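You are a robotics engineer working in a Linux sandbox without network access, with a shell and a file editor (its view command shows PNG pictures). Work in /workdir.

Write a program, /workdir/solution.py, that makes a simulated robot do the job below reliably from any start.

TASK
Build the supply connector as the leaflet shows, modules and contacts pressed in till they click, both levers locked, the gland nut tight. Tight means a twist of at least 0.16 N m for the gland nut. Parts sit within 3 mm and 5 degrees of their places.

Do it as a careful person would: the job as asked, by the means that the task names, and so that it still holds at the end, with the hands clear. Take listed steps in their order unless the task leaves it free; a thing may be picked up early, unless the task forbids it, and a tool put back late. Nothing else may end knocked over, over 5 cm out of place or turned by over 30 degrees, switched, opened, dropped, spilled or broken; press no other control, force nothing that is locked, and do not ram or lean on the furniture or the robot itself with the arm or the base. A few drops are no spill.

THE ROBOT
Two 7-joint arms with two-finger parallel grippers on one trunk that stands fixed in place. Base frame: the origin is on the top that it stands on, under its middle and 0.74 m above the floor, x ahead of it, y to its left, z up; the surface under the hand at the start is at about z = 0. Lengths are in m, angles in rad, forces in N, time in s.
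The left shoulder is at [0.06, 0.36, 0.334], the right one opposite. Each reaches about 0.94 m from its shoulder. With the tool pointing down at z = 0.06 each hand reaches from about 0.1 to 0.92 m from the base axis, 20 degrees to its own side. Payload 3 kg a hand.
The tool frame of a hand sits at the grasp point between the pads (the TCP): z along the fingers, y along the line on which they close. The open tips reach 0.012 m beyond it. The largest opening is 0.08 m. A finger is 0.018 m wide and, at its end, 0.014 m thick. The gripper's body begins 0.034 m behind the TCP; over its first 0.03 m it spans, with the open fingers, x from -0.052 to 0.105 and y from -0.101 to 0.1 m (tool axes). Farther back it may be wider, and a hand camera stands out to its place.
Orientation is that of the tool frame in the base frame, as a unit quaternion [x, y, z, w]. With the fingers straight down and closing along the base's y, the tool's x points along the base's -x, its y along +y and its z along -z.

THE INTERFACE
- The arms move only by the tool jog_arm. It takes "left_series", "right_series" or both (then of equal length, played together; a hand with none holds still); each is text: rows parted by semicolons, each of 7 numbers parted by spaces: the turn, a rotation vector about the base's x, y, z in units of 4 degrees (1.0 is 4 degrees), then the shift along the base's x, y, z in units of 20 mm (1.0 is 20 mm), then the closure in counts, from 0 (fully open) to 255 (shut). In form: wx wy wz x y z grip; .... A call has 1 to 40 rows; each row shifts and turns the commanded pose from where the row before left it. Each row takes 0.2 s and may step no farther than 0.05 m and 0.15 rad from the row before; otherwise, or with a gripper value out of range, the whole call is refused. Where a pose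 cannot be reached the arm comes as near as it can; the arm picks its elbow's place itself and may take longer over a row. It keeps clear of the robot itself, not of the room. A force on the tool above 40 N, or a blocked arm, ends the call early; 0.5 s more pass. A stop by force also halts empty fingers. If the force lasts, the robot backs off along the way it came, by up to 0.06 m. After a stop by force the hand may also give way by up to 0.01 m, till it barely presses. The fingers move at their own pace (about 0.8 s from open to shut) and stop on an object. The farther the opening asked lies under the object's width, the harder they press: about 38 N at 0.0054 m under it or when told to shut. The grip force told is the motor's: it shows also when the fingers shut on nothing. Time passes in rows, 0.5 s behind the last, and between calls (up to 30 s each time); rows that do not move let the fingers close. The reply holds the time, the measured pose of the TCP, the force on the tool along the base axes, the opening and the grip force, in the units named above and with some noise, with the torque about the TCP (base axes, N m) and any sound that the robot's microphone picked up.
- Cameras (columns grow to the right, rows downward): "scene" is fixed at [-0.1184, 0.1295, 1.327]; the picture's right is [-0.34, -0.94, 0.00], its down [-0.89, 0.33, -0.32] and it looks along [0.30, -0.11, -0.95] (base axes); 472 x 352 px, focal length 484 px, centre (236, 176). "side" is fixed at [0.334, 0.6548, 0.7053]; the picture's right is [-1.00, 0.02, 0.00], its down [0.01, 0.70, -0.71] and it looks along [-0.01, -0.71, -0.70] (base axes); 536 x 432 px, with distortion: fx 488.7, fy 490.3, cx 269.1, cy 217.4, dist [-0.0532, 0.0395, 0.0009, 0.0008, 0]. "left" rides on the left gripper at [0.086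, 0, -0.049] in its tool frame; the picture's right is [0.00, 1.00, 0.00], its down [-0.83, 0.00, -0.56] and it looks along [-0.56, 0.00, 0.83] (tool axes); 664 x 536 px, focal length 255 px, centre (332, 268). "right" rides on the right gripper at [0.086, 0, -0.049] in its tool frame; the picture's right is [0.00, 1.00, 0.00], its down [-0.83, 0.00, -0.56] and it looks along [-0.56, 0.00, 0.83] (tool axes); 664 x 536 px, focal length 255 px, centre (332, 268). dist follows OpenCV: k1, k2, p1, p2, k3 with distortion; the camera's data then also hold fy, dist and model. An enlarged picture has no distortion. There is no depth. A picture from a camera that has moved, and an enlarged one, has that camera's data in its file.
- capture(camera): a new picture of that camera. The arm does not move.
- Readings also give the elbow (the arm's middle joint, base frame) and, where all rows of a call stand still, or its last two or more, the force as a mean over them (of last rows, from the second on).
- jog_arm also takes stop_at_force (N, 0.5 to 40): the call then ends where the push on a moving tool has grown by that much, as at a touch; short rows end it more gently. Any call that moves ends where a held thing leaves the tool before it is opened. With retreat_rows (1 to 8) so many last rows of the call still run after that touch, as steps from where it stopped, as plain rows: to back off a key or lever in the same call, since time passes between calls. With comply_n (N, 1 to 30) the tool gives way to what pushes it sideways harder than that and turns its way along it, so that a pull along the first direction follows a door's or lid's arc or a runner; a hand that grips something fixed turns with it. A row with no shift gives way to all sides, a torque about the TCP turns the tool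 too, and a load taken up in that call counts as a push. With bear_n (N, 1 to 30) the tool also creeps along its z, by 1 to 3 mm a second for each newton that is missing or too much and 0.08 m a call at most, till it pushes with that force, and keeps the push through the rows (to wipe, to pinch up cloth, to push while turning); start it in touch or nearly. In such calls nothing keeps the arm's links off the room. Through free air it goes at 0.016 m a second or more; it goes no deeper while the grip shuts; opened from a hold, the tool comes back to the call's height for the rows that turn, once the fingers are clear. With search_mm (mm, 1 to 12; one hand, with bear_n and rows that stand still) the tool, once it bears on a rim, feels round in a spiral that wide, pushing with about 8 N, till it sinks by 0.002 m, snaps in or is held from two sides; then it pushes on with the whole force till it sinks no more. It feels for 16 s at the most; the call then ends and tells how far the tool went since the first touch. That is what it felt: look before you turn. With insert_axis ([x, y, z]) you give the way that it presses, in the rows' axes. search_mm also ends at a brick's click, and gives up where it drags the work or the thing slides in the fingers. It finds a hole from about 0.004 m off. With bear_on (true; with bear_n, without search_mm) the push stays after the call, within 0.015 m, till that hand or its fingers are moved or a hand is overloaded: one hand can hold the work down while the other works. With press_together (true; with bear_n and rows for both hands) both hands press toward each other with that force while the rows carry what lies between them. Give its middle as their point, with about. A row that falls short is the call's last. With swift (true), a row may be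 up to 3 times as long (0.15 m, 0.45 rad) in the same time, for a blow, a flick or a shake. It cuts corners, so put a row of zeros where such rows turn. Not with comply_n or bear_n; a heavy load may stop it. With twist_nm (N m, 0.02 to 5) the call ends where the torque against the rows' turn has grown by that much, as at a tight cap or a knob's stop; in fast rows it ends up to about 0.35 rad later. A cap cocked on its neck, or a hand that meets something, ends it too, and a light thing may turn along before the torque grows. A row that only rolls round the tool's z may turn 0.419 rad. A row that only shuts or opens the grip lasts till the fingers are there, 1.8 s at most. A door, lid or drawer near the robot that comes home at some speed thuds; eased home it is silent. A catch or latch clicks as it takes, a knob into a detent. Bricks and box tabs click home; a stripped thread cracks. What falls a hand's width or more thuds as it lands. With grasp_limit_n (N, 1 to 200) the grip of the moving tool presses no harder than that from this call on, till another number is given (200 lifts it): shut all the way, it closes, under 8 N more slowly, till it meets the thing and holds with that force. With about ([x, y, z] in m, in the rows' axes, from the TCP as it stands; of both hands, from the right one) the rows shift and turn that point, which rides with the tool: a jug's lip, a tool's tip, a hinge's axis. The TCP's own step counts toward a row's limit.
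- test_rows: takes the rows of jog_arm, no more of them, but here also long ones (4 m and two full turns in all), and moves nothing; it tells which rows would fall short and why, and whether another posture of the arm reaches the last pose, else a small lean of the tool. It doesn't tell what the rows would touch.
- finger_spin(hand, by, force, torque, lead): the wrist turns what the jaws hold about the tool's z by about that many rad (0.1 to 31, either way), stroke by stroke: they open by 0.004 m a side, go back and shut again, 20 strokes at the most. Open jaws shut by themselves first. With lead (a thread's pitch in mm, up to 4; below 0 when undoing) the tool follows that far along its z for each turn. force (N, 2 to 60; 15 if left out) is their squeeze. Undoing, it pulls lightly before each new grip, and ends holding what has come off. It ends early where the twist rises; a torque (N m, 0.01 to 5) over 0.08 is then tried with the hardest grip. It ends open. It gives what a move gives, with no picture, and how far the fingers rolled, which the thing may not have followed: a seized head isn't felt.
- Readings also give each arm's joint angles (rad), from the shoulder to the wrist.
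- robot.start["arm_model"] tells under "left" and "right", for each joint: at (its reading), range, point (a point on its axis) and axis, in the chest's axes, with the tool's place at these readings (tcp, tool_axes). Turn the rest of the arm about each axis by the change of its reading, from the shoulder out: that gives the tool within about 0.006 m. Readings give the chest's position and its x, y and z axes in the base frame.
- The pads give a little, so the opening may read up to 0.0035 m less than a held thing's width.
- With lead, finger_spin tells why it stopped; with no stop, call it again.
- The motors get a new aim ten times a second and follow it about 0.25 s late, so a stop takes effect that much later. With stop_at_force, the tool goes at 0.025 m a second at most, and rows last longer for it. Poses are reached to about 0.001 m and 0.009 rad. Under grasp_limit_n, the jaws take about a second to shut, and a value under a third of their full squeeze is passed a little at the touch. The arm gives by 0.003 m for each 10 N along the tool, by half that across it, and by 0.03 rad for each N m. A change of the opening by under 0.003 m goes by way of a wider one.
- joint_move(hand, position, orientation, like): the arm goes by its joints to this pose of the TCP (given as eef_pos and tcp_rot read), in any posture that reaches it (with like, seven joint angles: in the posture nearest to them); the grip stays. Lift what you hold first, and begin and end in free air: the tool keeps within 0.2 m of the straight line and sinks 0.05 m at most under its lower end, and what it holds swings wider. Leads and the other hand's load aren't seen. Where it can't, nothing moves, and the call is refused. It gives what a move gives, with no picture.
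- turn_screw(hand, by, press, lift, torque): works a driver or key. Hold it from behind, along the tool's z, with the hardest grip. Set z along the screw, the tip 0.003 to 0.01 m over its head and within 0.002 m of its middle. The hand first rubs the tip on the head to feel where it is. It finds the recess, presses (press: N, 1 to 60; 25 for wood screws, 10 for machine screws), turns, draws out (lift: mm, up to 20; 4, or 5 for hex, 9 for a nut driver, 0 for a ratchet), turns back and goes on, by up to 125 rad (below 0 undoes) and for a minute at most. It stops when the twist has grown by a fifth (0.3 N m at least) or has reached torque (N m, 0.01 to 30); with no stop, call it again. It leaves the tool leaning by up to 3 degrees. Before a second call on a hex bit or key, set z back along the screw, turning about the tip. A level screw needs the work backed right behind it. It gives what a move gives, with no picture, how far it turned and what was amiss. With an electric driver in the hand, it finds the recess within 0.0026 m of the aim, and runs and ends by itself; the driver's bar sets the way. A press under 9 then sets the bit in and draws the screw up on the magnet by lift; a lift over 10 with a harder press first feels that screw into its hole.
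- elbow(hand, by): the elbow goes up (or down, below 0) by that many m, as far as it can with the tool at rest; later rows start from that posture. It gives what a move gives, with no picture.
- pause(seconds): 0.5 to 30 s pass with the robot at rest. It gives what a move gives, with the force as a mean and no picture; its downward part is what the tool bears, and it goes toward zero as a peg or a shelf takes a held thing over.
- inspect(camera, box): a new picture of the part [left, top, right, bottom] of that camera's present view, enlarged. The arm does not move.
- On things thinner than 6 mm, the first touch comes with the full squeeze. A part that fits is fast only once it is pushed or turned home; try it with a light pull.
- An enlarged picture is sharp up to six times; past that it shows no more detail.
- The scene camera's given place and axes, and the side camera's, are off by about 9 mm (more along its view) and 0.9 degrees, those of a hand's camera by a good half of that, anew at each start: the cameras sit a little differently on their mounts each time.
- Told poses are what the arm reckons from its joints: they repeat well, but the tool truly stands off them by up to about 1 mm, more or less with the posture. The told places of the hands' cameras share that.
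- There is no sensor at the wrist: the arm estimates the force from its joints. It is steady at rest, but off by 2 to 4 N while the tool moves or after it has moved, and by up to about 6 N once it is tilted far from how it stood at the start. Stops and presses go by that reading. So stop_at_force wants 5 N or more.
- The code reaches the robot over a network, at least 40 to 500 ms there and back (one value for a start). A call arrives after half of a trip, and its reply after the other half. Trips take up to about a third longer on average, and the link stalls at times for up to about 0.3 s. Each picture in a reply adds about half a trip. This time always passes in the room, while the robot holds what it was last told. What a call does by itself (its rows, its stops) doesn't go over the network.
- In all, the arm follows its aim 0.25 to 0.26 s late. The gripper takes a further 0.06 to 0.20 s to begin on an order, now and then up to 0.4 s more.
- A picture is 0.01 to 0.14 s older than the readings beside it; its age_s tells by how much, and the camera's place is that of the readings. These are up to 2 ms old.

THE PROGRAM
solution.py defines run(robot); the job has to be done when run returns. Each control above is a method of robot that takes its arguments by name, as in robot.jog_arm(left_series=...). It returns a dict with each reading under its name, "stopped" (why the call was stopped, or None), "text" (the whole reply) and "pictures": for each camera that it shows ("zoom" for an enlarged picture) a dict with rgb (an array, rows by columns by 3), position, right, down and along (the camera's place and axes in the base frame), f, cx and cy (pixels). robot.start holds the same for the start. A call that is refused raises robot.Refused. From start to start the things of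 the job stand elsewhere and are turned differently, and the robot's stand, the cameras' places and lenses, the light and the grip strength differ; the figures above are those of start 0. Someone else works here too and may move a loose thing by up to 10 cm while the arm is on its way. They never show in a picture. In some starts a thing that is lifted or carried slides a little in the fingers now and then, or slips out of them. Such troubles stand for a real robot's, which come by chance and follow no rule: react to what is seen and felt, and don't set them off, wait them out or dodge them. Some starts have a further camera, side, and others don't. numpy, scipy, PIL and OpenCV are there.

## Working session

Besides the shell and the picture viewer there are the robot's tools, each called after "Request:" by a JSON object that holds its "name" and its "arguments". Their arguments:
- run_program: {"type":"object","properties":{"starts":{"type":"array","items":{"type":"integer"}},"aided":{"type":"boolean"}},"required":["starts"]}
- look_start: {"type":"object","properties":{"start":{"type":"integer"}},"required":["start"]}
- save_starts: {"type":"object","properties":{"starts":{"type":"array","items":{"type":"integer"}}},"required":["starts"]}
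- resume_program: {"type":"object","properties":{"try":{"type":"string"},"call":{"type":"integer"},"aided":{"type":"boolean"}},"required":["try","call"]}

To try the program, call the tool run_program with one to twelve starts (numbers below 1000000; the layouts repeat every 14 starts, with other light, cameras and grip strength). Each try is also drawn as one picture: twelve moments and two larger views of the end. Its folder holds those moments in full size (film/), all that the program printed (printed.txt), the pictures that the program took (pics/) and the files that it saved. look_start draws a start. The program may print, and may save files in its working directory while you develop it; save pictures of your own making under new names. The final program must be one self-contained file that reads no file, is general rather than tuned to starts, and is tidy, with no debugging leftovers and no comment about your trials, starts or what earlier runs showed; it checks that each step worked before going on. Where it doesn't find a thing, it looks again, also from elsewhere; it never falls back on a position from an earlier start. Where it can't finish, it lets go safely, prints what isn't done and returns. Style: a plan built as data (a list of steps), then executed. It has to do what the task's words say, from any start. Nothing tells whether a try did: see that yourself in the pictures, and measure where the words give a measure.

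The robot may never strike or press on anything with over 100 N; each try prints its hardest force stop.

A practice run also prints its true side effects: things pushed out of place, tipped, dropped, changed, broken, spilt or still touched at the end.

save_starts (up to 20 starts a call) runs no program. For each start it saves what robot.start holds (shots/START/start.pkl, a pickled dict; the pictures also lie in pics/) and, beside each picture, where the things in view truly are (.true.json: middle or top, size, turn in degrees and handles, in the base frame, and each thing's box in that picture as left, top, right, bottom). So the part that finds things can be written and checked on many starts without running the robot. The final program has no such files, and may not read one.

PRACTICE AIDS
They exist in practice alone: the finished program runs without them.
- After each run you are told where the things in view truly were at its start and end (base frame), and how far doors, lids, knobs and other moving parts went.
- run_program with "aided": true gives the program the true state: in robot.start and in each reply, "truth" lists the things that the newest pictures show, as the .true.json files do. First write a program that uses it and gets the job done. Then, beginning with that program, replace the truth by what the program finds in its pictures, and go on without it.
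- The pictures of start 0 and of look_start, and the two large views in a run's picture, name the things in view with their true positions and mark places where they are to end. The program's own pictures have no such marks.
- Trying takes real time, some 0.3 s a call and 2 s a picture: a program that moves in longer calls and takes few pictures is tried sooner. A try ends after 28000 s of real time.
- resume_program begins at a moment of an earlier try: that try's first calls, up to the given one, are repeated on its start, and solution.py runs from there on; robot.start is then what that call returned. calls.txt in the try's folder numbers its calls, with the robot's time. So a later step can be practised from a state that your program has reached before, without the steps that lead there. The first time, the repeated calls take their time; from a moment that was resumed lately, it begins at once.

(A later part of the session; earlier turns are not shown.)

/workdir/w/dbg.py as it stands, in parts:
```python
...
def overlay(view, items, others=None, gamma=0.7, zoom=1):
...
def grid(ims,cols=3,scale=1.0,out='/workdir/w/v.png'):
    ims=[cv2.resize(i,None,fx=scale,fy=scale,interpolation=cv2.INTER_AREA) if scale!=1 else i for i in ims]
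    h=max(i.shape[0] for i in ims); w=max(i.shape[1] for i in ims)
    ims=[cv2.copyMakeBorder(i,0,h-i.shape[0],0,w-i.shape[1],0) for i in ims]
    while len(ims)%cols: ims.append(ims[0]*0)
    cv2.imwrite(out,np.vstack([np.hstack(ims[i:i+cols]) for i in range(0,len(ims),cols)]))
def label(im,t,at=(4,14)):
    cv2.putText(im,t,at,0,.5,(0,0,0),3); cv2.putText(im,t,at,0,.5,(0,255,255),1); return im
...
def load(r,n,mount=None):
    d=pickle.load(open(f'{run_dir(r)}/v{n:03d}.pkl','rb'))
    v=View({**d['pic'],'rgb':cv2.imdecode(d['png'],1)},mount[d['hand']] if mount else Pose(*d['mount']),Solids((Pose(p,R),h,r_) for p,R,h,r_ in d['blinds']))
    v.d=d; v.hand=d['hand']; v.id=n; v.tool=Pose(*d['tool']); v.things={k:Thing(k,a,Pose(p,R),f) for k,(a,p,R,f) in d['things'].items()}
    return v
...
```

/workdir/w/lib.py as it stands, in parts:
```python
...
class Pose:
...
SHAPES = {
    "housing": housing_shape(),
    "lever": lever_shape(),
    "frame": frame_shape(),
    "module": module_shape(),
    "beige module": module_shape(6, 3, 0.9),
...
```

```bash
cd /workdir && cat src/g_find.py src/g_survey.py
```

```text
# ---------------------------------------------------------- finding things

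CORNERS = np.array(list(product((-1, 1), repeat=3)))


def edge_points(view):
    """Rays through the edges of a picture, each with a second ray one pixel along the edge, and their strengths."""
    image = cv2.GaussianBlur(np.log(view.rgb.astype(np.float32) + 40), (0, 0), 1.1)
    dx, dy = (cv2.Sobel(image, cv2.CV_32F, *order) / 8 for order in ((1, 0), (0, 1)))
    channel = np.hypot(dx, dy).argmax(2)[..., None]
    dx, dy = (np.take_along_axis(change, channel, 2)[..., 0] for change in (dx, dy))
    faint = max(3 * np.median(np.hypot(dx, dy)), 0.008)
    rows, columns = np.nonzero(cv2.Canny(*((change * 20 / faint).astype(np.int16) for change in (dx, dy)), 16, 30,
                                         L2gradient=True))
    pixels, along = np.c_[columns, rows], np.c_[-dy[rows, columns], dx[rows, columns]]
    contrast = (along ** 2).sum(1)
    rays = view.rays(pixels)
    keep = rays[:, 2] < -0.3 * np.linalg.norm(rays, axis=1)
    tiles, tile_of = np.unique(pixels[keep] // 6, axis=0, return_inverse=True)
    through = view.rays(tiles * 6 + 2.5)
    ends = view.pose.p + through * (0.02 - view.pose.p[2]) / through[:, 2:]
    keep[keep] = ~view.blinds.hide(ends, view.pose.p)[tile_of.ravel()]
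    step = along / np.abs(along).max(1, keepdims=True)
    return rays[keep], view.rays(pixels + step)[keep], (contrast / (contrast + (1.5 * faint) ** 2))[keep]


class EdgeMap:
    """For a patch of the bench: how many of some views see a level edge, by height, direction and place."""
    DIRECTIONS = 12
    BORDER = 120    # cells round the patch
    RIM = 18        # cells by which a shape is tried beside a place

    def __init__(self, views, low, high, grain=1.5 * MM):
        self.grain, self.rise = grain, grain * 4 / 3
        self.low = np.array(low) - self.BORDER * grain
        self.size = np.ceil(np.subtract(high, low) / grain).astype(int) + 2 * self.BORDER
        coarse = np.mgrid[:self.size[0]:6, :self.size[1]:6].transpose(1, 2, 0) + 2.5
        places = np.dstack([self.low + coarse * grain, np.full(coarse.shape[:2], 0.02)]).reshape(-1, 3)
        cover, edges = np.zeros(len(places)), []
        for view in views:
            seen = view.holds(places) & (unit(view.pose.p - places)[:, 2] > 0.3)
            seen[seen] = ~view.blinds.hide(places[seen], view.pose.p)
            cover += seen
            rays, next_rays, strength = edge_points(view)
            slope = rays[:, :2] / rays[:, 2:]
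            step = next_rays[:, :2] / next_rays[:, 2:] - slope
            edges.append(np.c_[np.tile(view.pose.p, (len(rays), 1)), slope, step, strength])
        self.edges = np.concatenate(edges)
        cover = cv2.resize(cover.reshape(coarse.shape[:2]), None, fx=6, fy=6)[:self.size[0], :self.size[1]]
        self.cover = cover.astype(np.float32) + 0.1 * min(len(views), 5)
        self.layers = {}

    def forget(self, solids):
        """Drops the edges that are seen on some solids."""
        for eye in np.unique(self.edges[:, :3], axis=0):
            rows = np.flatnonzero((self.edges[:, :3] == eye).all(1))
            ends = np.c_[eye[:2] - self.edges[rows, 3:5] * eye[2], np.zeros(len(rows))]
            ends, end_of = np.unique(np.round(ends / MM) @ [1, 1j, 0], return_inverse=True)
            covered = solids.hide(np.c_[ends.real, ends.imag, 0 * ends.real] * MM, eye, -1.5 * MM)
            self.edges[rows[covered[end_of]], 7] = 0
        self.edges, self.layers = self.edges[self.edges[:, 7] > 0], {}

    def layer(self, number):
        if number not in self.layers:
            eye, slope, step, strength = np.split(self.edges, (3, 5, 7), axis=1)
            drop = number * self.rise - eye[:, 2:]
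            cells = np.round((eye[:, :2] + slope * drop - self.low) / self.grain).astype(int)
            inside = ((cells >= 0) & (cells < self.size)).all(1)
            weight = (strength[:, 0] * np.linalg.norm(step * drop, axis=1) / self.grain)[inside]
            direction = np.arctan2(step[inside, 1], step[inside, 0]) / np.pi * self.DIRECTIONS
            votes = np.zeros((self.DIRECTIONS, *self.size), np.float32)
            for offset in (-1, 0, 1):
                nearest = np.round(direction).astype(int) + offset
                share = np.minimum(weight, 1) * np.clip(1.5 - np.abs(direction - nearest), 0, 1)
                places = np.ravel_multi_index((nearest % self.DIRECTIONS, *cells[inside].T), votes.shape)
                np.add.at(votes.ravel(), places, share.astype(np.float32))
            blurred = np.array([cv2.GaussianBlur(plane, (0, 0), 0.7) for plane in votes]) / self.cover
            self.layers[number] = (np.sqrt(np.minimum(1.75 * blurred, 1)) * 255).astype(np.uint8)
        return self.layers[number]

    def scores(self, points, directions, window):
        """How well some pieces of edge, given as from the bench's origin, suit each place in a window of cells."""
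        total = np.zeros([side.stop - side.start for side in window], np.uint16)
        corners = np.round(points[:, :2] / self.grain).astype(int) + [side.start for side in window]
        planes = np.round(directions / np.pi * self.DIRECTIONS).astype(int) % self.DIRECTIONS
        for (i, j), layer, plane in zip(corners.tolist(), np.round(points[:, 2] / self.rise).tolist(), planes):
            total += self.layer(layer)[plane, i:i + total.shape[0], j:j + total.shape[1]]
        return total * np.float32(1 / 255 / len(points))

    def relief(self, solids):
        """The height of some solids at each place of the patch, in layers; -1 outside it."""
        relief = np.zeros(self.size, np.int32)
        hulls = [pose((polygon(1 / MM, 0, 12)[:, :1] + [Z, -Z] if is_round else CORNERS).reshape(-1, 3) * half)
                 for pose, half, is_round in solids.items]
        for hull in sorted(hulls, key=lambda hull: hull[:, 2].max()):
            cells = np.round((hull[:, :2] - self.low) / self.grain).astype(np.int32)[:, ::-1]
            if hull[:, 2].min() < 0.08:
                cv2.fillConvexPoly(relief, cv2.convexHull(cells.copy()), round(hull[:, 2].max() / self.rise))
        return np.pad(relief[self.BORDER:-self.BORDER, self.BORDER:-self.BORDER], self.BORDER, constant_values=-1)

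    def floors(self, supports=Solids(), others=Solids(), reach=0.0, highest=0.0):
        """For each height that a thing may rest at, the cells that are within reach of such a floor."""
        relief, floors = self.relief(supports), {}
        free = self.relief(others) == 0
        for level in np.unique(relief[(relief >= 0) & (relief * self.rise <= highest)]):
            allowed = free & (ndimage.maximum_filter(relief == level, 2 * round(reach / self.grain) + 1))
            if allowed.sum() > 30:
                floors[level * self.rise] = allowed
        return floors

    def candidates(self, shape, attitude, floors, count, sweep=np.pi):
        """The best places for a shape in an attitude, turned about the vertical by up to a sweep, with their scores.

        A place counts less if the shape fits beside it too, as it does along some longer edge.
        """
        best, which, poses = np.zeros(self.size, np.float32), np.zeros(self.size, int), []
        points, directions = seen_from_above(shape, resting(shape, attitude))
        if abs(attitude[2, 2]) > 0.99:
            sweep = min(sweep, np.pi / (shape.symmetry or 1000))
        yaws = np.linspace(-sweep, sweep, int(np.ceil(sweep * shape.radius / (1.2 * self.grain))), endpoint=False)
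        aside = np.minimum(0.7 * np.ptp(points, axis=0) / self.grain, self.RIM - 1)[:2, None] * [X, Y]
        for height, allowed in floors.items():
            window = ndimage.find_objects(allowed.astype(np.uint8))[0]
            wider = tuple(slice(side.start - self.RIM, side.stop + self.RIM) for side in window)
            start = resting(shape, attitude, height)
            for yaw in yaws:
                scores = self.scores(points @ rot(Z, yaw).T + height * Z, directions + yaw, wider)
                shifts = np.round(np.r_[[0 * X], aside, -aside] @ rot(Z, yaw).T).astype(int) + self.RIM
                own, *beside = (scores[i:i + len(scores) - 2 * self.RIM, j:j + scores.shape[1] - 2 * self.RIM]
                                for i, j, _ in shifts)
                scores = (own - 0.6 * np.maximum.reduce(beside)) * allowed[window]
                np.copyto(which[window], len(poses), where=scores > best[window])
                np.maximum(best[window], scores, out=best[window])
                poses.append(Pose(R=rot(Z, yaw)) * start)
        peaks = np.argwhere((best == ndimage.maximum_filter(best, 9)) & (best > 0))
        peaks = peaks[np.argsort(-best[tuple(peaks.T)])[:count]]
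        return [(best[i, j], poses[which[i, j]].shifted([*self.low + np.array([i, j]) * self.grain, 0]))
                for i, j in peaks]


def seen_from_above(shape, pose, count=70):
    """Evenly spread points on those edges of a shape that show from above, and the directions of the edges there."""
    lines = pose(shape.lines(pose.inv()(10 * Z)))
    span = lines[:, 1] - lines[:, 0]
    reach = np.cumsum(np.hypot(span[:, 0], span[:, 1]))
    marks = (np.arange(8 * count) + 0.5) * reach[-1] / (8 * count)
    line = np.searchsorted(reach, marks)
    points = lines[line, 1] - span[line] * ((reach[line] - marks) / np.hypot(*span[line, :2].T))[:, None]
    solids = shape.solids.placed(pose)
    hidden = sum(solids.hide(points + unit(eye) * 1.5 * MM, eye) for eye in CORNERS[1::2] * [3, 3, 10])
    shown = np.flatnonzero(hidden < 3)
    shown = shown[np.linspace(0, len(shown) - 1, min(count, int(reach[-1] / (2 * MM)))).astype(int)]
    return points[shown], np.arctan2(span[line[shown], 1], span[line[shown], 0])


def resting(shape, R, height=0.0):
    """The pose of a shape that is turned so, with its middle over the origin and its lowest point at a height."""
    middle = R @ shape.middle
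    return Pose([-middle[0], -middle[1], height - shape.solids.placed(Pose(R=R)).lowest()], R)


def in_sight(view, points, solids):
    """Which of some points, close together, a view shows."""
    seen, middle = view.holds(points, 6), points.mean(0)
    if seen.any():
        screens = (solids + view.blinds).near_line(view.pose.p, middle, np.linalg.norm(points - middle, axis=1).max())
        seen &= ~screens.hide(points + unit(view.pose.p - points) * 2 * MM, view.pose.p)
    return seen


def views_of(views, shape, pose, solids, count=6):
    """The views that show most of a shape, one from each place."""
    points, ranking = pose(shape.skin[::len(shape.skin) // 20 + 1]), {}
    for view in views:
        share = in_sight(view, points, solids).mean()
        worth, place = share ** 2 / view.pixel_size(points.mean(0)), tuple(np.round(view.pose.p / 0.02))
        if share > 0.3 and worth > ranking.get(place, (0,))[0]:
            ranking[place] = worth, view
    return [view for _, view in sorted(ranking.values(), key=lambda entry: -entry[0])[:count]]


def colour_at(views, points, solids):
    """The middling colour of some points, as logarithms of red, green and blue."""
    colours = [view.sample(view.project(points[in_sight(view, points, solids)])) for view in views]
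    return np.log(np.median(np.concatenate(colours + [np.full((1, 3), 128)]), axis=0) + 5)


def weigh(views, shape, pose, ways, others):
    """Fits a shape to some views at once, then judges it in each by itself, as every camera is a little off."""
    pose = fit_shape(views, shape, pose, ways, others, 3 * MM, 2).pose
    fits = [fit_shape([view], shape, pose, freedom(view.pose.R.T[:2] * MM), others) for view in views]
    amount = sum(fit.amount for fit in fits)
    return Fit(pose, sum(fit.share * fit.amount for fit in fits) / (amount + 10), amount)


def spot_fixture(views, shape, low, high, heights, grain):
    """The best fit of a large thing that faces the robot somewhere in a patch."""
    edge_map = EdgeMap(views, low, high, grain)
    floors = dict.fromkeys(heights, edge_map.floors()[0])
    ways = freedom([X * 3 * grain, Y * 3 * grain, Z * grain * (len(heights) > 1)], [Z * 3 * DEG])
    fits = [(score, fit_shape(views_of(views, shape, pose, Solids()), shape, pose, ways, finest=grain, guesses=2))
            for score, pose in edge_map.candidates(shape, np.eye(3), floors, 3, 35 * DEG)]
    return max(fits, key=lambda entry: entry[0] + entry[1].share, default=(0, Fit(Pose(), 0, 0)))[1]


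# ------------------------------------------------------------------ survey

@dataclass
class Sort:
    """What there is of one kind on the bench."""
    names: tuple
    reach: float = 0.0      # how far from its middle the thing that bears it may be
    tumbles: tuple = ()     # how it may lie, if it doesn't stand
    needed: bool = True


ON_FACE, ON_SIDE, UPSIDE_DOWN = rot(X, 90 * DEG), rot(Y, 90 * DEG), rot(Y, 180 * DEG)
SORTS = {
    "tray": Sort(("tray",), needed=False),
    "hood": Sort(("hood",), 0.04, (ON_SIDE,)),
    "frame": Sort(("frame",), 0.04, (ON_SIDE, UPSIDE_DOWN)),
    "gasket": Sort(("gasket",), 0.06),
    "rest": Sort(("rest",), 0.02, needed=False),
    "rack": Sort(("rack",), needed=False),
    "module": Sort(MODULES, 0.006, (ON_FACE, ON_SIDE)),
    "nut": Sort(("nut",), 0.006, (ON_SIDE, UPSIDE_DOWN)),
    "plug": Sort(("plug",), 0.004, (ON_FACE,)),
    "contact": Sort(("first contact", "second contact"), 0.004, tuple(rot(X, np.array([90, 30, 60, 150, 180]) * DEG))),
}
SUPPORTS = ("housing", "tray", "rack", "rest")
REST_HEIGHT = 10 * MM
# Logarithms of red over green, blue over green and brightness, each less the bench's own.
TINTS = {"beige module": (0, 0.07, 0.05), "blue module": (-0.45, 0.57, -0.35), "black module": (-0.05, 0.23, -1.23),
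         "green module": (-0.61, -0.17, -0.46), "orange module": (0.43, -0.51, -0.37), "white module": (-0.03, 0.17, 0.21)}
SURE, WORTH_A_LOOK, PROVEN = 0.86, 0.58, 0.47


@dataclass
class Sighting:
    pose: Pose
    score: float
    views: list


def missing(cell):
    return [name for sort in SORTS.values() for name in sort.names if sort.needed and name not in cell.things]


def hands_for(point):
    return HANDS if point[1] > 0 else HANDS[::-1]


def take_station(cell, point, eyes):
    """Brings one of the cameras to one of some places; tells which, or None."""
    for hand in hands_for(point):
        try:
            cell.go_and_see(hand, point, eyes)
            return hand
        except Trouble:
            continue
    return None


def find_housing(cell):
    shape = SHAPES["housing"]
    for y, bearing in ((0.01, 45), (-0.1, -45), (0.15, 180), (-0.25, 180)):
        point = np.array([0.27, y, 0])
        hand = take_station(cell, point, eyes_round(point, 0.45, bearing + np.array([-45, 0, 45]), (10, 20)))
        if hand:
            fit = spot_fixture([cell.look(hand)], shape, (0.1, -0.45), (0.45, 0.45), (-0.012, 0, 0.012), 3 * MM)
            DEBUG("housing", show(fit.pose), fit.share)
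            if fit.share > 0.45:
                cell.set_housing(Pose(fit.pose.p * [1, 1, 0], fit.pose.R))
                return
    raise Trouble("the housing is not to be seen")


def housing_in(view, housing, others):
    """Where the housing seems to be in a close view from a camera that is not yet calibrated."""
    middle, ways = housing.pose.p[:2], freedom(np.eye(3) * 7 * MM, [Z * 2 * DEG])
    fits = [spot_fixture([view], housing.shape, middle - 0.04, middle + 0.04, height + np.array([-3, 0, 3]) * MM, 3 * MM)
            for height in np.array([-15, -6, 3, 12]) * MM]
    fits = [fit_shape([view], housing.shape, fit.pose, ways, others, 2 * MM, 2) for fit in fits]
    fits = [fit_shape([view], housing.shape, fit.pose, any_way(3 * MM, 1.5 * DEG), others) for fit in fits]
    return max(fits, key=lambda fit: fit.share).pose


def calibrate(cell, hand):
    """Finds how a camera sits on its hand from four looks at the housing."""
    housing, side = cell.things["housing"], 1 if hand == "right" else -1
    others, views, poses = cell.solids([housing]), [], []
    for yaw, y in ((-60, -0.06), (-50, 0.06), (50, 0.06), (60, -0.06)):
        yaw, point = side * (yaw + 7 * cell.tries), housing.pose([0, side * y, 0.03])
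        cell.go_and_see(hand, point, eyes_round(point, 0.21, 180 + yaw + np.array([-20, 0, 20]), (20, 30)),
                        (yaw + np.array([-20, 0, 20])) * DEG)
        views.append(cell.look(hand, housing.pose(cuboid(70, 145, (0, 50)))))
        poses.append(housing_in(views[-1], housing, others))
    mount, pose, error = fit_mount(views, poses, np.r_[outline(40, 100, 8)[:, 0], outline(23, 77, 48)[:, 0]])
    DEBUG("calib", hand, mount.p * 1e3, turn_of(mount.R) / DEG, show(pose), error * 1e3)
    if error > 1.2 * MM:
        raise Trouble(f"the looks of the {hand} camera at the housing do not agree")
    cell.mounts[hand] = mount
    cell.set_housing(Pose(pose.p * [1, 1, 0], pose.R))


def scan(cell, stations, distance, slants, low, high, tile):
    """Enlarged pictures of the tiles of a patch, from stations that are each a point and a bearing from it."""
    counts = np.ceil(np.subtract(high, low) / tile - 0.1).astype(int)
    size = np.subtract(high, low) / counts
    grid = np.array(list(product(np.linspace(-0.02, 1.02, 7), repeat=2)))
    tiles = [np.concatenate([np.c_[low + (grid + index) * size, np.full(len(grid), z)] for z in (0, 0.04)])
             for index in np.ndindex(*counts)]
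    views = []
    for point, bearing in stations:
        hand = take_station(cell, point, eyes_round(point, distance, bearing + np.array([-20, 0, 20]), slants))
        if hand:
            lens = cell.lens(hand)
            for points in tiles:
                seen = in_sight(lens, points, Solids()) & (unit(lens.pose.p - points)[:, 2] > 0.6)
                if seen.mean() > 0.5:
                    views.append(cell.look(hand, points[seen]))
            if "leaflet" not in cell.things and np.cos(bearing * DEG) < 0:
                views.append(cell.look(hand))
    return views


def search_bench(cell, _, bearings):
    middle = cell.housing.p
    low, high = np.array([-0.035, middle[1] - 0.58]), np.array([middle[0] + 0.29, middle[1] + 0.58])
    stations = [(middle + Y * y, bearings[k]) for side in (-1, 1)
                for y, k in ((0.14 * side, 0), (0.14 * side, 1), (0.42 * side, 1), (0.42 * side, 0))]
    views = scan(cell, stations, 0.42, (15, 23), low, high, 0.29)
    if "leaflet" not in cell.things:
        fit = spot_fixture(views, SHAPES["leaflet"], (0.48, middle[1] - 0.4), (0.75, middle[1] + 0.4), (0,), 4 * MM)
        DEBUG("leaflet", show(fit.pose), fit.share)
        if fit.share > 0.3:
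            cell.things["leaflet"] = Thing("leaflet", "leaflet", Pose(fit.pose.p * [1, 1, 0], fit.pose.R), True)
    take_stock(cell, views, low, high)


def search_round(cell, point, bearings, tile=0.3):
    point = point * [1, 1, 0]
    low, high = point[:2] - 0.15, point[:2] + 0.15
    take_stock(cell, scan(cell, [(point, bearing) for bearing in bearings], 0.3, (18, 28), low, high, tile), low, high)


def search(cell, near=None):
    """Looks for the parts whose places aren't known, first round a point if there is one, and ever more widely."""
    rounds = [(search_round, (180, 90, 0, -90))] * (near is not None) + [
        (search_bench, (180, 0)), (search_round, (135, 45, -45, -135), 0.15), (search_bench, (120, -60))]
    cell.searching = True
    for look, *manner in rounds:
        if missing(cell):
            look(cell, cell.housing.p if near is None else near, *manner)
    cell.searching = False


def take_stock(cell, views, low, high):
    """Finds the missing things in some views of a patch: first on open ground, then among the other things."""
    for thing in list(cell.things.values()):
        if not thing.fitted and has_gone(cell, thing, views):
            del cell.things[thing.name]
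    close_ups = []
    for anywhere in (False, True):
        edge_map, forgotten = EdgeMap(views, low, high), []
        for kind, sort in SORTS.items():
            lacking = sum(name not in cell.things for name in sort.names)
            if not lacking or not missing(cell) or (anywhere and not sort.needed):
                continue
            if not anywhere and sort.reach < 0.01:
                edge_map.forget(clutter(cell, forgotten))
            found = detect(cell, edge_map, views, kind, lacking, anywhere, close_ups)
            for name, sighting in christened(cell, kind, found):
                cell.things[name] = Thing(name, kind, right_way_round(cell, name, kind, sighting))
                DEBUG("FOUND", name, show(cell.things[name].pose), "%.2f" % sighting.score, anywhere)
        if not missing(cell):
            return


def has_gone(cell, thing, views):
    others = cell.solids([thing])
    views = views_of(views, thing.shape, thing.pose, others)
    return len(views) > 2 and weigh(views, thing.shape, thing.pose, on_the_level(2 * MM, 2 * DEG), others).share < 0.3


def clutter(cell, done):
    """Solids round the things whose edges could be taken for a small part's, but for those already done."""
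    solids = Solids()
    for thing in cell.things.values():
        if thing.name == "housing" and thing.name not in done:
            solids += (block(29, 82.6, (0, 47)) + block((-54, -33), 66, (0, 10))).placed(thing.pose)
        elif thing.name not in (*done, "tray", "rack"):
            solids += thing.solids()
    done[:] = cell.things
    return solids


def detect(cell, edge_map, views, kind, count, anywhere, close_ups):
    """Up to so many sightings of a kind. Those that are doubtful or don't stand upright get a closer look."""
    sort, shape, solids = SORTS[kind], SHAPES[kind], cell.solids()
    loose = [thing for thing in cell.things.values() if thing.kind not in SUPPORTS and not thing.fitted]
    floors = edge_map.floors(cell.solids(loose), sum((thing.solids() for thing in loose), FEET + STAND), sort.reach,
                             0.125 if anywhere else 0.013 * sort.needed)
    if kind == "gasket" and 0 in floors:
        floors[REST_HEIGHT] = floors[0]
    ways = on_the_level(3 * MM, min(10 * DEG, 4 * MM / shape.radius))

    def sightings(attitude, number, handicap):
        for score, pose in edge_map.candidates(shape, attitude, floors, number):
            best = views_of(views, shape, pose, solids)
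            fit = weigh(best, shape, pose, ways, solids)
            if solids.distance(fit.pose(shape.skin), 0.01).min() > -4 * MM:
                yield Sighting(fit.pose, score + fit.share - handicap, best)

    def apart(sighting, others):
        return all(shape.solids.placed(other.pose).distance(sighting.pose(shape.skin)).min() > MM for other in others)

    ranking = list(sightings(np.eye(3), count + 2, 0))
    if sum(sighting.score > SURE for sighting in ranking) < count:
        ranking += [sighting for attitude in sort.tumbles for sighting in sightings(attitude, 4, 0.08)]
    found, most = [], len(close_ups) + count + 3
    for sighting in sorted(ranking, key=lambda sighting: -sighting.score):
        if len(found) == count or sighting.score < WORTH_A_LOOK or not apart(sighting, found):
            continue
        DEBUG("  cand", kind, show(sighting.pose), "%.2f" % sighting.score)
        if sighting.score > (SURE if sort.needed else 0.75) and sighting.pose.R[2, 2] > 0.99 and not anywhere:
            found.append(sighting)
        elif sort.needed:
            middle = sighting.pose(shape.middle)
            closer = [views for point, size, views in close_ups if np.linalg.norm(point - middle) + shape.radius < size]
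            if not closer and len(close_ups) < most:
                closer = [close_views(cell, shape, sighting.pose)]
                close_ups.append((middle, shape.radius + 0.012, closer[0]))
            found += [better for better in (examine(views, shape, sighting.pose, solids) for views in closer[:1])
                      if better.score > PROVEN and apart(better, found)]
    return found


def look_alikes(shape, pose):
    """A pose and those in which the same box holds the shape another way round."""
    centre = Pose(shape.middle * Z)
    axes = [X] if shape.symmetry != 1 else [X, Y, Z]
    return [pose] + [pose * centre * Pose(R=rot(axis, np.pi)) * centre.inv() for axis in axes]


def close_views(cell, shape, pose):
    """Close pictures of a thing from three sides; if it lies, two of them show its ends."""
    point, views = pose(shape.middle), []
    lying = abs(pose.R[2, 2]) < 0.9
    bearings = np.arctan2(pose.R[1, 2], pose.R[0, 2]) / DEG + np.array([0, 90, 180]) if lying else (180, 60, -60)
    for bearing in bearings:
        for spread, slants in (((-15, 0, 15), (46,)), ((-40, -20, 0, 20, 40), (25, 36)))[not lying:]:
            hand = take_station(cell, point, eyes_round(point, 0.23 + shape.radius, np.add(bearing, spread), slants))
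            if hand:
                views.append(cell.look(hand, point + CORNERS * (shape.radius + 0.012) * [1, 1, 0.5]))
                break
    return views


def examine(views, shape, pose, solids):
    """Fits a thing, which may also lie askew, to some close pictures."""
    point = pose(shape.middle)
    starts = look_alikes(shape, pose) if shape is not SHAPES["module"] else [pose]
    spin = min(15 * DEG, 6 * MM / shape.radius)
    level = [weigh(views, shape, start, freedom(np.diag([4, 4, 2]) * MM, [Z * spin]), solids) for start in starts]
    starts = [fit.pose.turned(tip * spin, point) for fit in level for tip in (0 * X, X, -X, Y, -Y)]
    askew = [weigh(views, shape, start, any_way(4 * MM, spin), solids) for start in starts]
    level, askew = (max(fits, key=Fit.evidence) for fits in (level, askew))
    fit = askew if askew.share > level.share + 0.05 else level
    DEBUG("    examined", len(views), "level", show(level.pose), "%.2f" % level.share, "askew", show(askew.pose), "%.2f" % askew.share, int(fit.amount))
    return Sighting(fit.pose, fit.share, views)


def christened(cell, kind, sightings):
    """Pairs of a name and a sighting; modules are told apart by colour and by their holes."""
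    if kind != "module" or not sightings:
        return zip((name for name in SORTS[kind].names if name not in cell.things), sightings)
    names = [name for name in MODULES if name not in cell.things or not cell.things[name].fitted]
    solids, costs = cell.solids(), []
    for sighting in sightings:
        points = sighting.pose(np.array(list(product(np.linspace(-15, 15, 9), (-9, -5, 0, 5, 9), np.arange(0, 37, 4)))) * MM)
        ring = polygon(70, 0, 60, sighting.pose.p[:2] / MM)[:, 0]
        ring = ring[(solids + FEET + STAND).distance(ring) > 6 * MM]
        top = points[points[:, 2] > points[:, 2].max() - 1.5 * MM]
        red, green, blue = colour_at(sighting.views, top, solids) - colour_at(sighting.views, ring, solids)
        tint = np.array([red - green, blue - green, (red + green + blue) / 3])
        costs.append([np.linalg.norm((tint - TINTS[name]) * [1, 1, 0.4]) + 0.1 * (name in cell.things)
                      - 0.5 * max(fit.share for fit in ways_round(cell, SHAPES[name], sighting)) for name in names])
        DEBUG("  tint", tint.round(2), np.round(costs[-1], 2))
    return [(names[column], sightings[row]) for row, column in zip(*linear_sum_assignment(costs))]


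def ways_round(cell, shape, sighting):
    ways = on_the_level(2 * MM, min(3 * DEG, 2 * MM / shape.radius))
    return [weigh(sighting.views, shape, pose, ways, cell.solids()) for pose in look_alikes(shape, sighting.pose)]


def right_way_round(cell, name, kind, sighting):
    """The pose of a sighted thing once a module's holes and the frame's red key have been heeded."""
    if kind not in ("module", "frame"):
        return sighting.pose
    shape = SHAPES.get(name, SHAPES[kind])
    if kind == "frame":
        ways = on_the_level(9 * MM, 2 * DEG)
        fits = [weigh(sighting.views, shape, pose, ways, cell.solids()) for pose in look_alikes(shape, sighting.pose)]
        key = np.array(list(product((-15, -10, -5), (67.5, 70), (0, 9, 18)))) * MM
        bonuses = [min(colour_at(sighting.views, fit.pose(key), shape.solids.placed(fit.pose)) @ [1, -1, 0], 0.5) for fit in fits]
    else:
        fits, bonuses = ways_round(cell, shape, sighting), (0, 0)
    merits = [fit.evidence() / max(fits[0].amount, 1) + bonus + 0.12 * (fit.pose.R[2, 2] > 0.9) for fit, bonus in zip(fits, bonuses)]
    DEBUG("  round", name, np.round(merits, 2), np.round(bonuses, 2))
    return fits[int(np.argmax(merits))].pose
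```

```bash
cd /workdir && for s in "68 green" "57 white" "65 white"; do set -- $s; echo "## $s"; sed -n "/the $2 module in the frame 0/,/seated/p" runs/040_start$1/calls.log | grep -v "^right_\|^left_\|^chest\|^stops\|^loose\|^gripped\|^Trace\|joint_move\|inspect" | sed 's/stops so far.*N//; s/open [0-9.]* g [0-9.]*//;s/t=[0-9.]* //' | tail -n +8 | cut -c1-170; done
```

```text
## 68 green
201 jog_arm left {'left_series': 5} p [427.5  89.2  85.8] F [0.1, -0.8, -0.4]   
     view 82
held green module moved [-0.8  0.1 -0.3] [ 0.2 -0.4  0.3] 0.56 149
     view 83
held green module moved [-0.1  0.   2.2] [ 0.2 -0.6  0.2] 0.57 147
     view 84
host frame [254.63 -79.77  40.08] yaw 0.18 tilt 0.00 moved [-1.  -0.2  0.1] 0.77 164
207 jog_arm left {'left_series': 5} p [254.6 -88.8 103.2] F [-0.1, 0.1, -1.2]   
     view 85
held green module moved [ 4.3 -0.1  6.3] [-0.6 33.   0.2] 0.62 97
     view 86
host frame [254.59 -79.8   40.16] yaw 0.17 tilt 0.00 moved [-1.  -0.3  0.2] 0.77 116
210 jog_arm left {'left_series': 8} p [255.1 -81.4 100.1] F [-1.6, -1.5, -1.0]   
     view 87
held green module moved [-2.3  0.2  1.5] [-0.1  0.1  0. ] 0.50 85
     view 88
host frame [254.45 -80.16  39.99] yaw 0.11 tilt 0.00 moved [-1.2 -0.6 -0. ] 0.75 151
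213 jog_arm left {'left_series': 4} p [254.5 -79.4 100. ] F [-1.6, -0.3, -1.1]   
     view 89
held green module moved [ 0.4 -0.  -0.3] [ 0.1 -0.  -0.1] 0.55 86
     view 90
host frame [254.37 -80.12  39.99] yaw 0.10 tilt 0.00 moved [-1.2 -0.6 -0. ] 0.74 152
216 jog_arm left {'left_series': 4} p [254.5 -79.4 100. ] F [-1.4, -0.3, -1.4]   
217 jog_arm left {'left_series': 13, 'stop_at_force': 10} p [254.6 -79.8  93.8] F [0.7, -0.1, 1.1]   stopped in row 7 (left hand): the force on the tool changed by as muc
218 pause right {'seconds': 0.8} p [ 535.  -360.2  847. ] F [0.8, -2.3, 0.2]   
in [ 0.2 -0.1 13.3] [ 1.5 -0.7  2.3] lift 0.0
219 jog_arm left {'left_series': 4, 'bear_n': 12, 'search_mm': 4, 'insert_axis': [0.0, 0.0, -1.0]} p [257.  -83.   85.8] F [-2.3, -0.6, -0.7]   the left tool went since t
220 pause right {'seconds': 0.8} p [ 535.  -360.2  847. ] F [-0.2, -1.1, -0.2]   
search [ 2.7 -3.2  5.4] [-1.6 -0.7 -1.4] .12, -0.24]
221 jog_arm left {'left_series': 12, 'stop_at_force': 22} p [256.9 -82.9  85.6] F [-1.8, -0.4, 1.3]   stopped in row 7 (left hand): the force on the tool changed by as mu
222 pause right {'seconds': 0.8} p [ 535.  -360.2  847. ] F [0.0, -1.2, 0.0]   
push 22 [ 2.7 -3.2  5.3] [-0.6 -1.4 -0.1] 0
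223 jog_arm left {'left_series': 13, 'stop_at_force': 29} p [257.  -82.9  85.7] F [-0.6, 0.3, 2.1]   stopped in row 8 (left hand): the force on the tool changed by as muc
224 pause right {'seconds': 0.8} p [ 535.  -360.1  847. ] F [0.5, -0.8, 0.0]   
push 29 [ 2.7 -3.3  5. ] [-1.2 -0.2  3.4] 0
225 jog_arm left {'left_series': 1, 'grasp_limit_n': 200} p [257.  -82.9  85.6] F [-0.9, -0.9, 0.4]   
226 jog_arm left {'left_series': 5} p [256.4 -83.4 139.8] F [-1.7, 1.2, -0.4]   
     view 91
host frame [256.31 -79.53  40.03] yaw 0.59 tilt 0.00 moved [0.7 0.  0. ] 0.59 17
seated green module [257.44 -89.99  43.95] yaw 0.22 tilt 0.00 [ 1.  -0.2  0.9] 0.36 101 clicks 0
## 57 white
250 jog_arm left {'left_series': 1, 'grasp_limit_n': 200} p [443.5  17.7  35.1] F [-0.8, -0.5, 0.4]   
251 jog_arm left {'left_series': 5} p [443.5  17.6  90.4] F [-0.7, -0.3, 0.2]   
     view 92
held white module moved [-1.4 -0.4  0.3] [-0.4 -0.6  0.1] 0.63 111
     view 93
held white module moved [-0.1 -0.  -0. ] [ 0.  -0.1  0.1] 0.58 111
255 jog_arm left {'left_series': 3} p [460.2 161.   54.1] F [-0.1, -1.2, 1.1]   
256 jog_arm left {'left_series': 9, 'stop_at_force': 6} p [460.5 160.5  35. ] F [0.1, -0.9, 1.9]   stopped in row 9 (left hand): the force on the tool changed by as much 
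257 pause right {'seconds': 0.8} p [ 534.8 -360.1  846.9] F [-1.9, -0.2, -0.3]   
258 jog_arm left {'left_series': 1, 'grasp_limit_n': 200} p [460.4 160.6  34.9] F [-0.1, -0.7, 1.6]   
259 jog_arm left {'left_series': 5} p [460.2 161.2  90.1] F [0.1, -0.6, -0.3]   
pick white module ('left', '[ 0.   0.  30.5] yaw 90.00 tilt 180.00', 46, np.float64(1.5), Nudge(skew=0.0, offset=0.0, leeway=0.0))
260 jog_arm left {'left_series': 1, 'grasp_limit_n': 200} p [460.3 161.1  90. ] F [0.4, -1.1, -0.1]   
     view 94
264 jog_arm left {'left_series': 4} p [460.6 158.9  69.5] F [-1.6, 0.0, -0.2]   
265 jog_arm left {'left_series': 10, 'stop_at_force': 8} p [460.6 158.4  32. ] F [0.2, -0.2, 0.3]   
266 jog_arm left {'left_series': 1, 'grasp_limit_n': 200} p [460.6 158.4  32. ] F [0.2, -0.7, 0.4]   
267 jog_arm left {'left_series': 5} p [460.1 158.8  86.6] F [-1.3, 0.5, -0.3]   
     view 95
held white module moved [-1.7 -1.2  0.5] [-0.4  1.5 -0.1] 0.60 129
     view 96
held white module moved [ 0.8  0.  -0.4] [ 0.2 -2.4 -0.1] 0.64 123
     view 97
host frame [ 255.88 -181.64   39.85] yaw -0.00 tilt 0.00 moved [ 1.1 -1.5 -0.2] 0.76 105
273 jog_arm left {'left_series': 6} p [ 256.3 -232.4  101.2] F [-0.9, -0.8, 1.1]   
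     view 98
held white module moved [4.6 0.4 4.9] [-0.  29.3  0. ] 0.59 89
     view 99
host frame [ 254.37 -180.67   40.23] yaw -0.00 tilt 0.00 moved [-0.4 -0.6  0.2] 0.68 50
276 jog_arm left {'left_series': 8} p [ 254.6 -227.3   97.8] F [0.2, -1.2, -2.2]   
     view 100
held white module moved [-2.9 -0.2  1.7] [-0.1  0.1  0.1] 0.55 74
     view 101
host frame [ 254.79 -180.1    40.  ] yaw -0.03 tilt 0.00 moved [0. 0. 0.] 0.00 0
279 jog_arm left {'left_series': 4} p [ 254.9 -223.2   97.5] F [-0.4, -2.2, -1.0]   
     view 102
held white module moved [ 2.7  0.3 -1.5] [ 0.  -0.1 -0. ] 0.55 82
     view 103
host frame [ 254.79 -180.1    40.  ] yaw -0.03 tilt 0.00 moved [0. 0. 0.] 0.00 0
282 jog_arm left {'left_series': 4} p [ 255.4 -225.5   98. ] F [0.1, -1.3, -0.6]   
283 jog_arm left {'left_series': 4} p [ 255.3 -226.6   97.9] F [1.3, -1.0, -0.5]   
284 jog_arm left {'left_series': 4} p [ 254.5 -226.5   97.8] F [1.1, -0.9, -0.2]   
285 jog_arm left {'left_series': 13, 'stop_at_force': 10} p [ 255.2 -226.6   85.4] F [0.8, 1.2, 1.6]   stopped in row 11 (left hand): the force on the tool changed by as 
286 pause right {'seconds': 0.8} p [ 534.8 -360.1  846.9] F [-2.2, -0.9, -1.1]   
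in [ 0.2 -0.6  6.8] [ 1.1 -0.9 -0.4] lift 0.0
287 jog_arm left {'left_series': 12, 'stop_at_force': 22} p [ 254.9 -226.9   85.5] F [0.5, -0.5, 2.0]   stopped in row 7 (left hand): the force on the tool changed by as 
288 pause right {'seconds': 0.8} p [ 534.7 -360.1  846.9] F [-2.2, -2.1, -0.5]   
push 22 [0.3 0.  6.5] [ 1.5 -0.7  2.7] 0
289 jog_arm left {'left_series': 14, 'stop_at_force': 29} p [ 255.4 -226.4   85.4] F [1.9, -0.8, 4.6]   stopped in row 10 (left hand): the force on the tool changed by as
290 pause right {'seconds': 0.8} p [ 534.7 -360.1  847. ] F [0.2, -0.7, 1.4]   
push 29 [ 0.1 -0.1  6.5] [1.1 0.7 4.7] 0
291 jog_arm left {'left_series': 1, 'grasp_limit_n': 200} p [ 255.  -226.1   85.2] F [0.6, -1.0, 0.7]   
292 jog_arm left {'left_series': 5} p [ 254.6 -226.1  139.2] F [1.7, -1.4, -1.6]   
     view 104
host frame [ 255.13 -180.09   39.99] yaw -0.70 tilt 0.00 moved [ 0.3  0.  -0. ] 0.81 9
seated white module [ 254.08 -231.12   54.36] yaw 0.18 tilt 0.00 [-0.4  0.5 11.4] 0.29 102 clicks 0
## 65 white
271 jog_arm left {'left_series': 5} p [374.1 273.9  86.1] F [-0.3, 1.8, -0.3]   head pan, tilt: [-0.023, 1.187]
     view 98
held white module moved [-1.1 -0.4 -0. ] [ 0.4 -0.6 -0. ] 0.56 141
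     view 99
held white module moved [ 0.1  0.1 -0.1] [-0.1 -0.1 -0.3] 0.59 135
     view 100
host frame [253.86 -30.66  40.15] yaw 0.07 tilt 0.00 moved [-1.1 -0.8  0.2] 0.78 106
277 jog_arm left {'left_series': 6} p [253.9 -81.6 100.7] F [1.0, 1.3, 1.1]   head pan, tilt: [-0.023, 1.187]
     view 101
held white module moved [ 0.1 -0.   0.1] [ 0.   0.4 -0. ] 0.53 120
     view 102
host frame [255.02 -31.96  39.57] yaw 0.12 tilt 0.00 moved [ 0.1 -2.1 -0.4] 0.56 62
280 jog_arm left {'left_series': 4} p [255.  -82.7  92.3] F [-0.1, -0.3, -0.1]   head pan, tilt: [-0.023, 1.187]
     view 103
held white module moved [ 8.3 -0.6  3.6] [ 0.  33.1  0.1] 0.65 81
     view 104
host frame [253.95 -31.23  40.13] yaw 0.04 tilt 0.00 moved [-1.  -1.3  0.1] 0.78 49
283 jog_arm left {'left_series': 8} p [254.5 -80.1  98.4] F [0.7, 2.4, -1.5]   head pan, tilt: [-0.023, 1.187]
284 jog_arm left {'left_series': 4} p [254.5 -80.1  98.4] F [0.7, 2.9, -0.9]   head pan, tilt: [-0.023, 1.187]
285 jog_arm left {'left_series': 4} p [254.5 -81.1  98.2] F [1.1, 2.5, -1.2]   head pan, tilt: [-0.023, 1.187]
     view 105
held white module moved [-4.7  1.1  3.1] [-0.1 -0.3  0. ] 0.62 82
     view 106
host frame [254.92 -29.91  40.  ] yaw 0.08 tilt 0.00 moved [0. 0. 0.] 0.00 0
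288 jog_arm left {'left_series': 4} p [254.7 -74.2  98. ] F [1.1, 1.8, -0.2]   head pan, tilt: [-0.023, 1.187]
289 jog_arm left {'left_series': 13, 'stop_at_force': 10} p [254.6 -74.4  85.9] F [0.8, -0.2, 0.9]   head pan, tilt: [-0.023, 1.187] | stopped in row 10 (left hand): the 
290 pause right {'seconds': 0.8} p [ 534.8 -359.9  846.9] F [0.7, -1.4, -0.7]   head pan, tilt: [-0.023, 1.187]
in [ 0.  -0.6  7. ] [ 0.9 -0.2  1. ] lift 0.0
291 jog_arm left {'left_series': 12, 'stop_at_force': 22} p [255.  -74.4  84.6] F [-1.3, -0.8, 2.4]   head pan, tilt: [-0.023, 1.187] | stopped in row 6 (left hand): the 
292 pause right {'seconds': 0.8} p [ 534.8 -359.9  846.9] F [0.4, -1.0, 0.0]   head pan, tilt: [-0.023, 1.187]
push 22 [ 0.4 -0.6  5.7] [-1.2 -0.5  2.3] 0
293 jog_arm left {'left_series': 14, 'stop_at_force': 29} p [255.4 -74.5  83.3] F [0.0, 1.1, -0.1]   head pan, tilt: [-0.023, 1.187] | stopped in row 8 (left hand): the f
294 pause right {'seconds': 0.8} p [ 534.8 -359.9  846.9] F [1.0, -1.2, -0.2]   head pan, tilt: [-0.023, 1.187]
push 29 [ 0.7 -0.5  4.5] [ 0.1 -1.  -1.5] 0
295 jog_arm left {'left_series': 1, 'grasp_limit_n': 200} p [255.3 -74.2  83.2] F [-0.4, 2.1, -2.1]   head pan, tilt: [-0.023, 1.187]
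296 jog_arm left {'left_series': 5} p [255.  -73.8 139.3] F [-0.7, 1.5, -1.6]   head pan, tilt: [-0.023, 1.187]
     view 107
host frame [255.03 -29.91  40.  ] yaw 0.06 tilt 0.00 moved [0.1 0.  0. ] 0.87 10
seated white module [254.92 -80.58  44.79] yaw -0.14 tilt 0.00 [-0.2  0.8  1.8] 0.37 94 clicks 0
```

```bash
cd /workdir/w && cat > t49.py <<'E'
from dbg import *
import sys
ims=[]
for r,n in (('040_start68',83),('040_start68',85),('040_start57',98),('040_start57',100),('040_start65',101),('040_start65',103)):
    v=load(r,n); name,p,R=v.d['load']; S=SHAPES[name]; P=v.tool*Pose(p,R)
    ims.append(label(overlay(v,[(S,P)]),'%s %d'%(r,n)))
grid(ims,3,.8)
E
python t49.py
```

```text
(no output)
```

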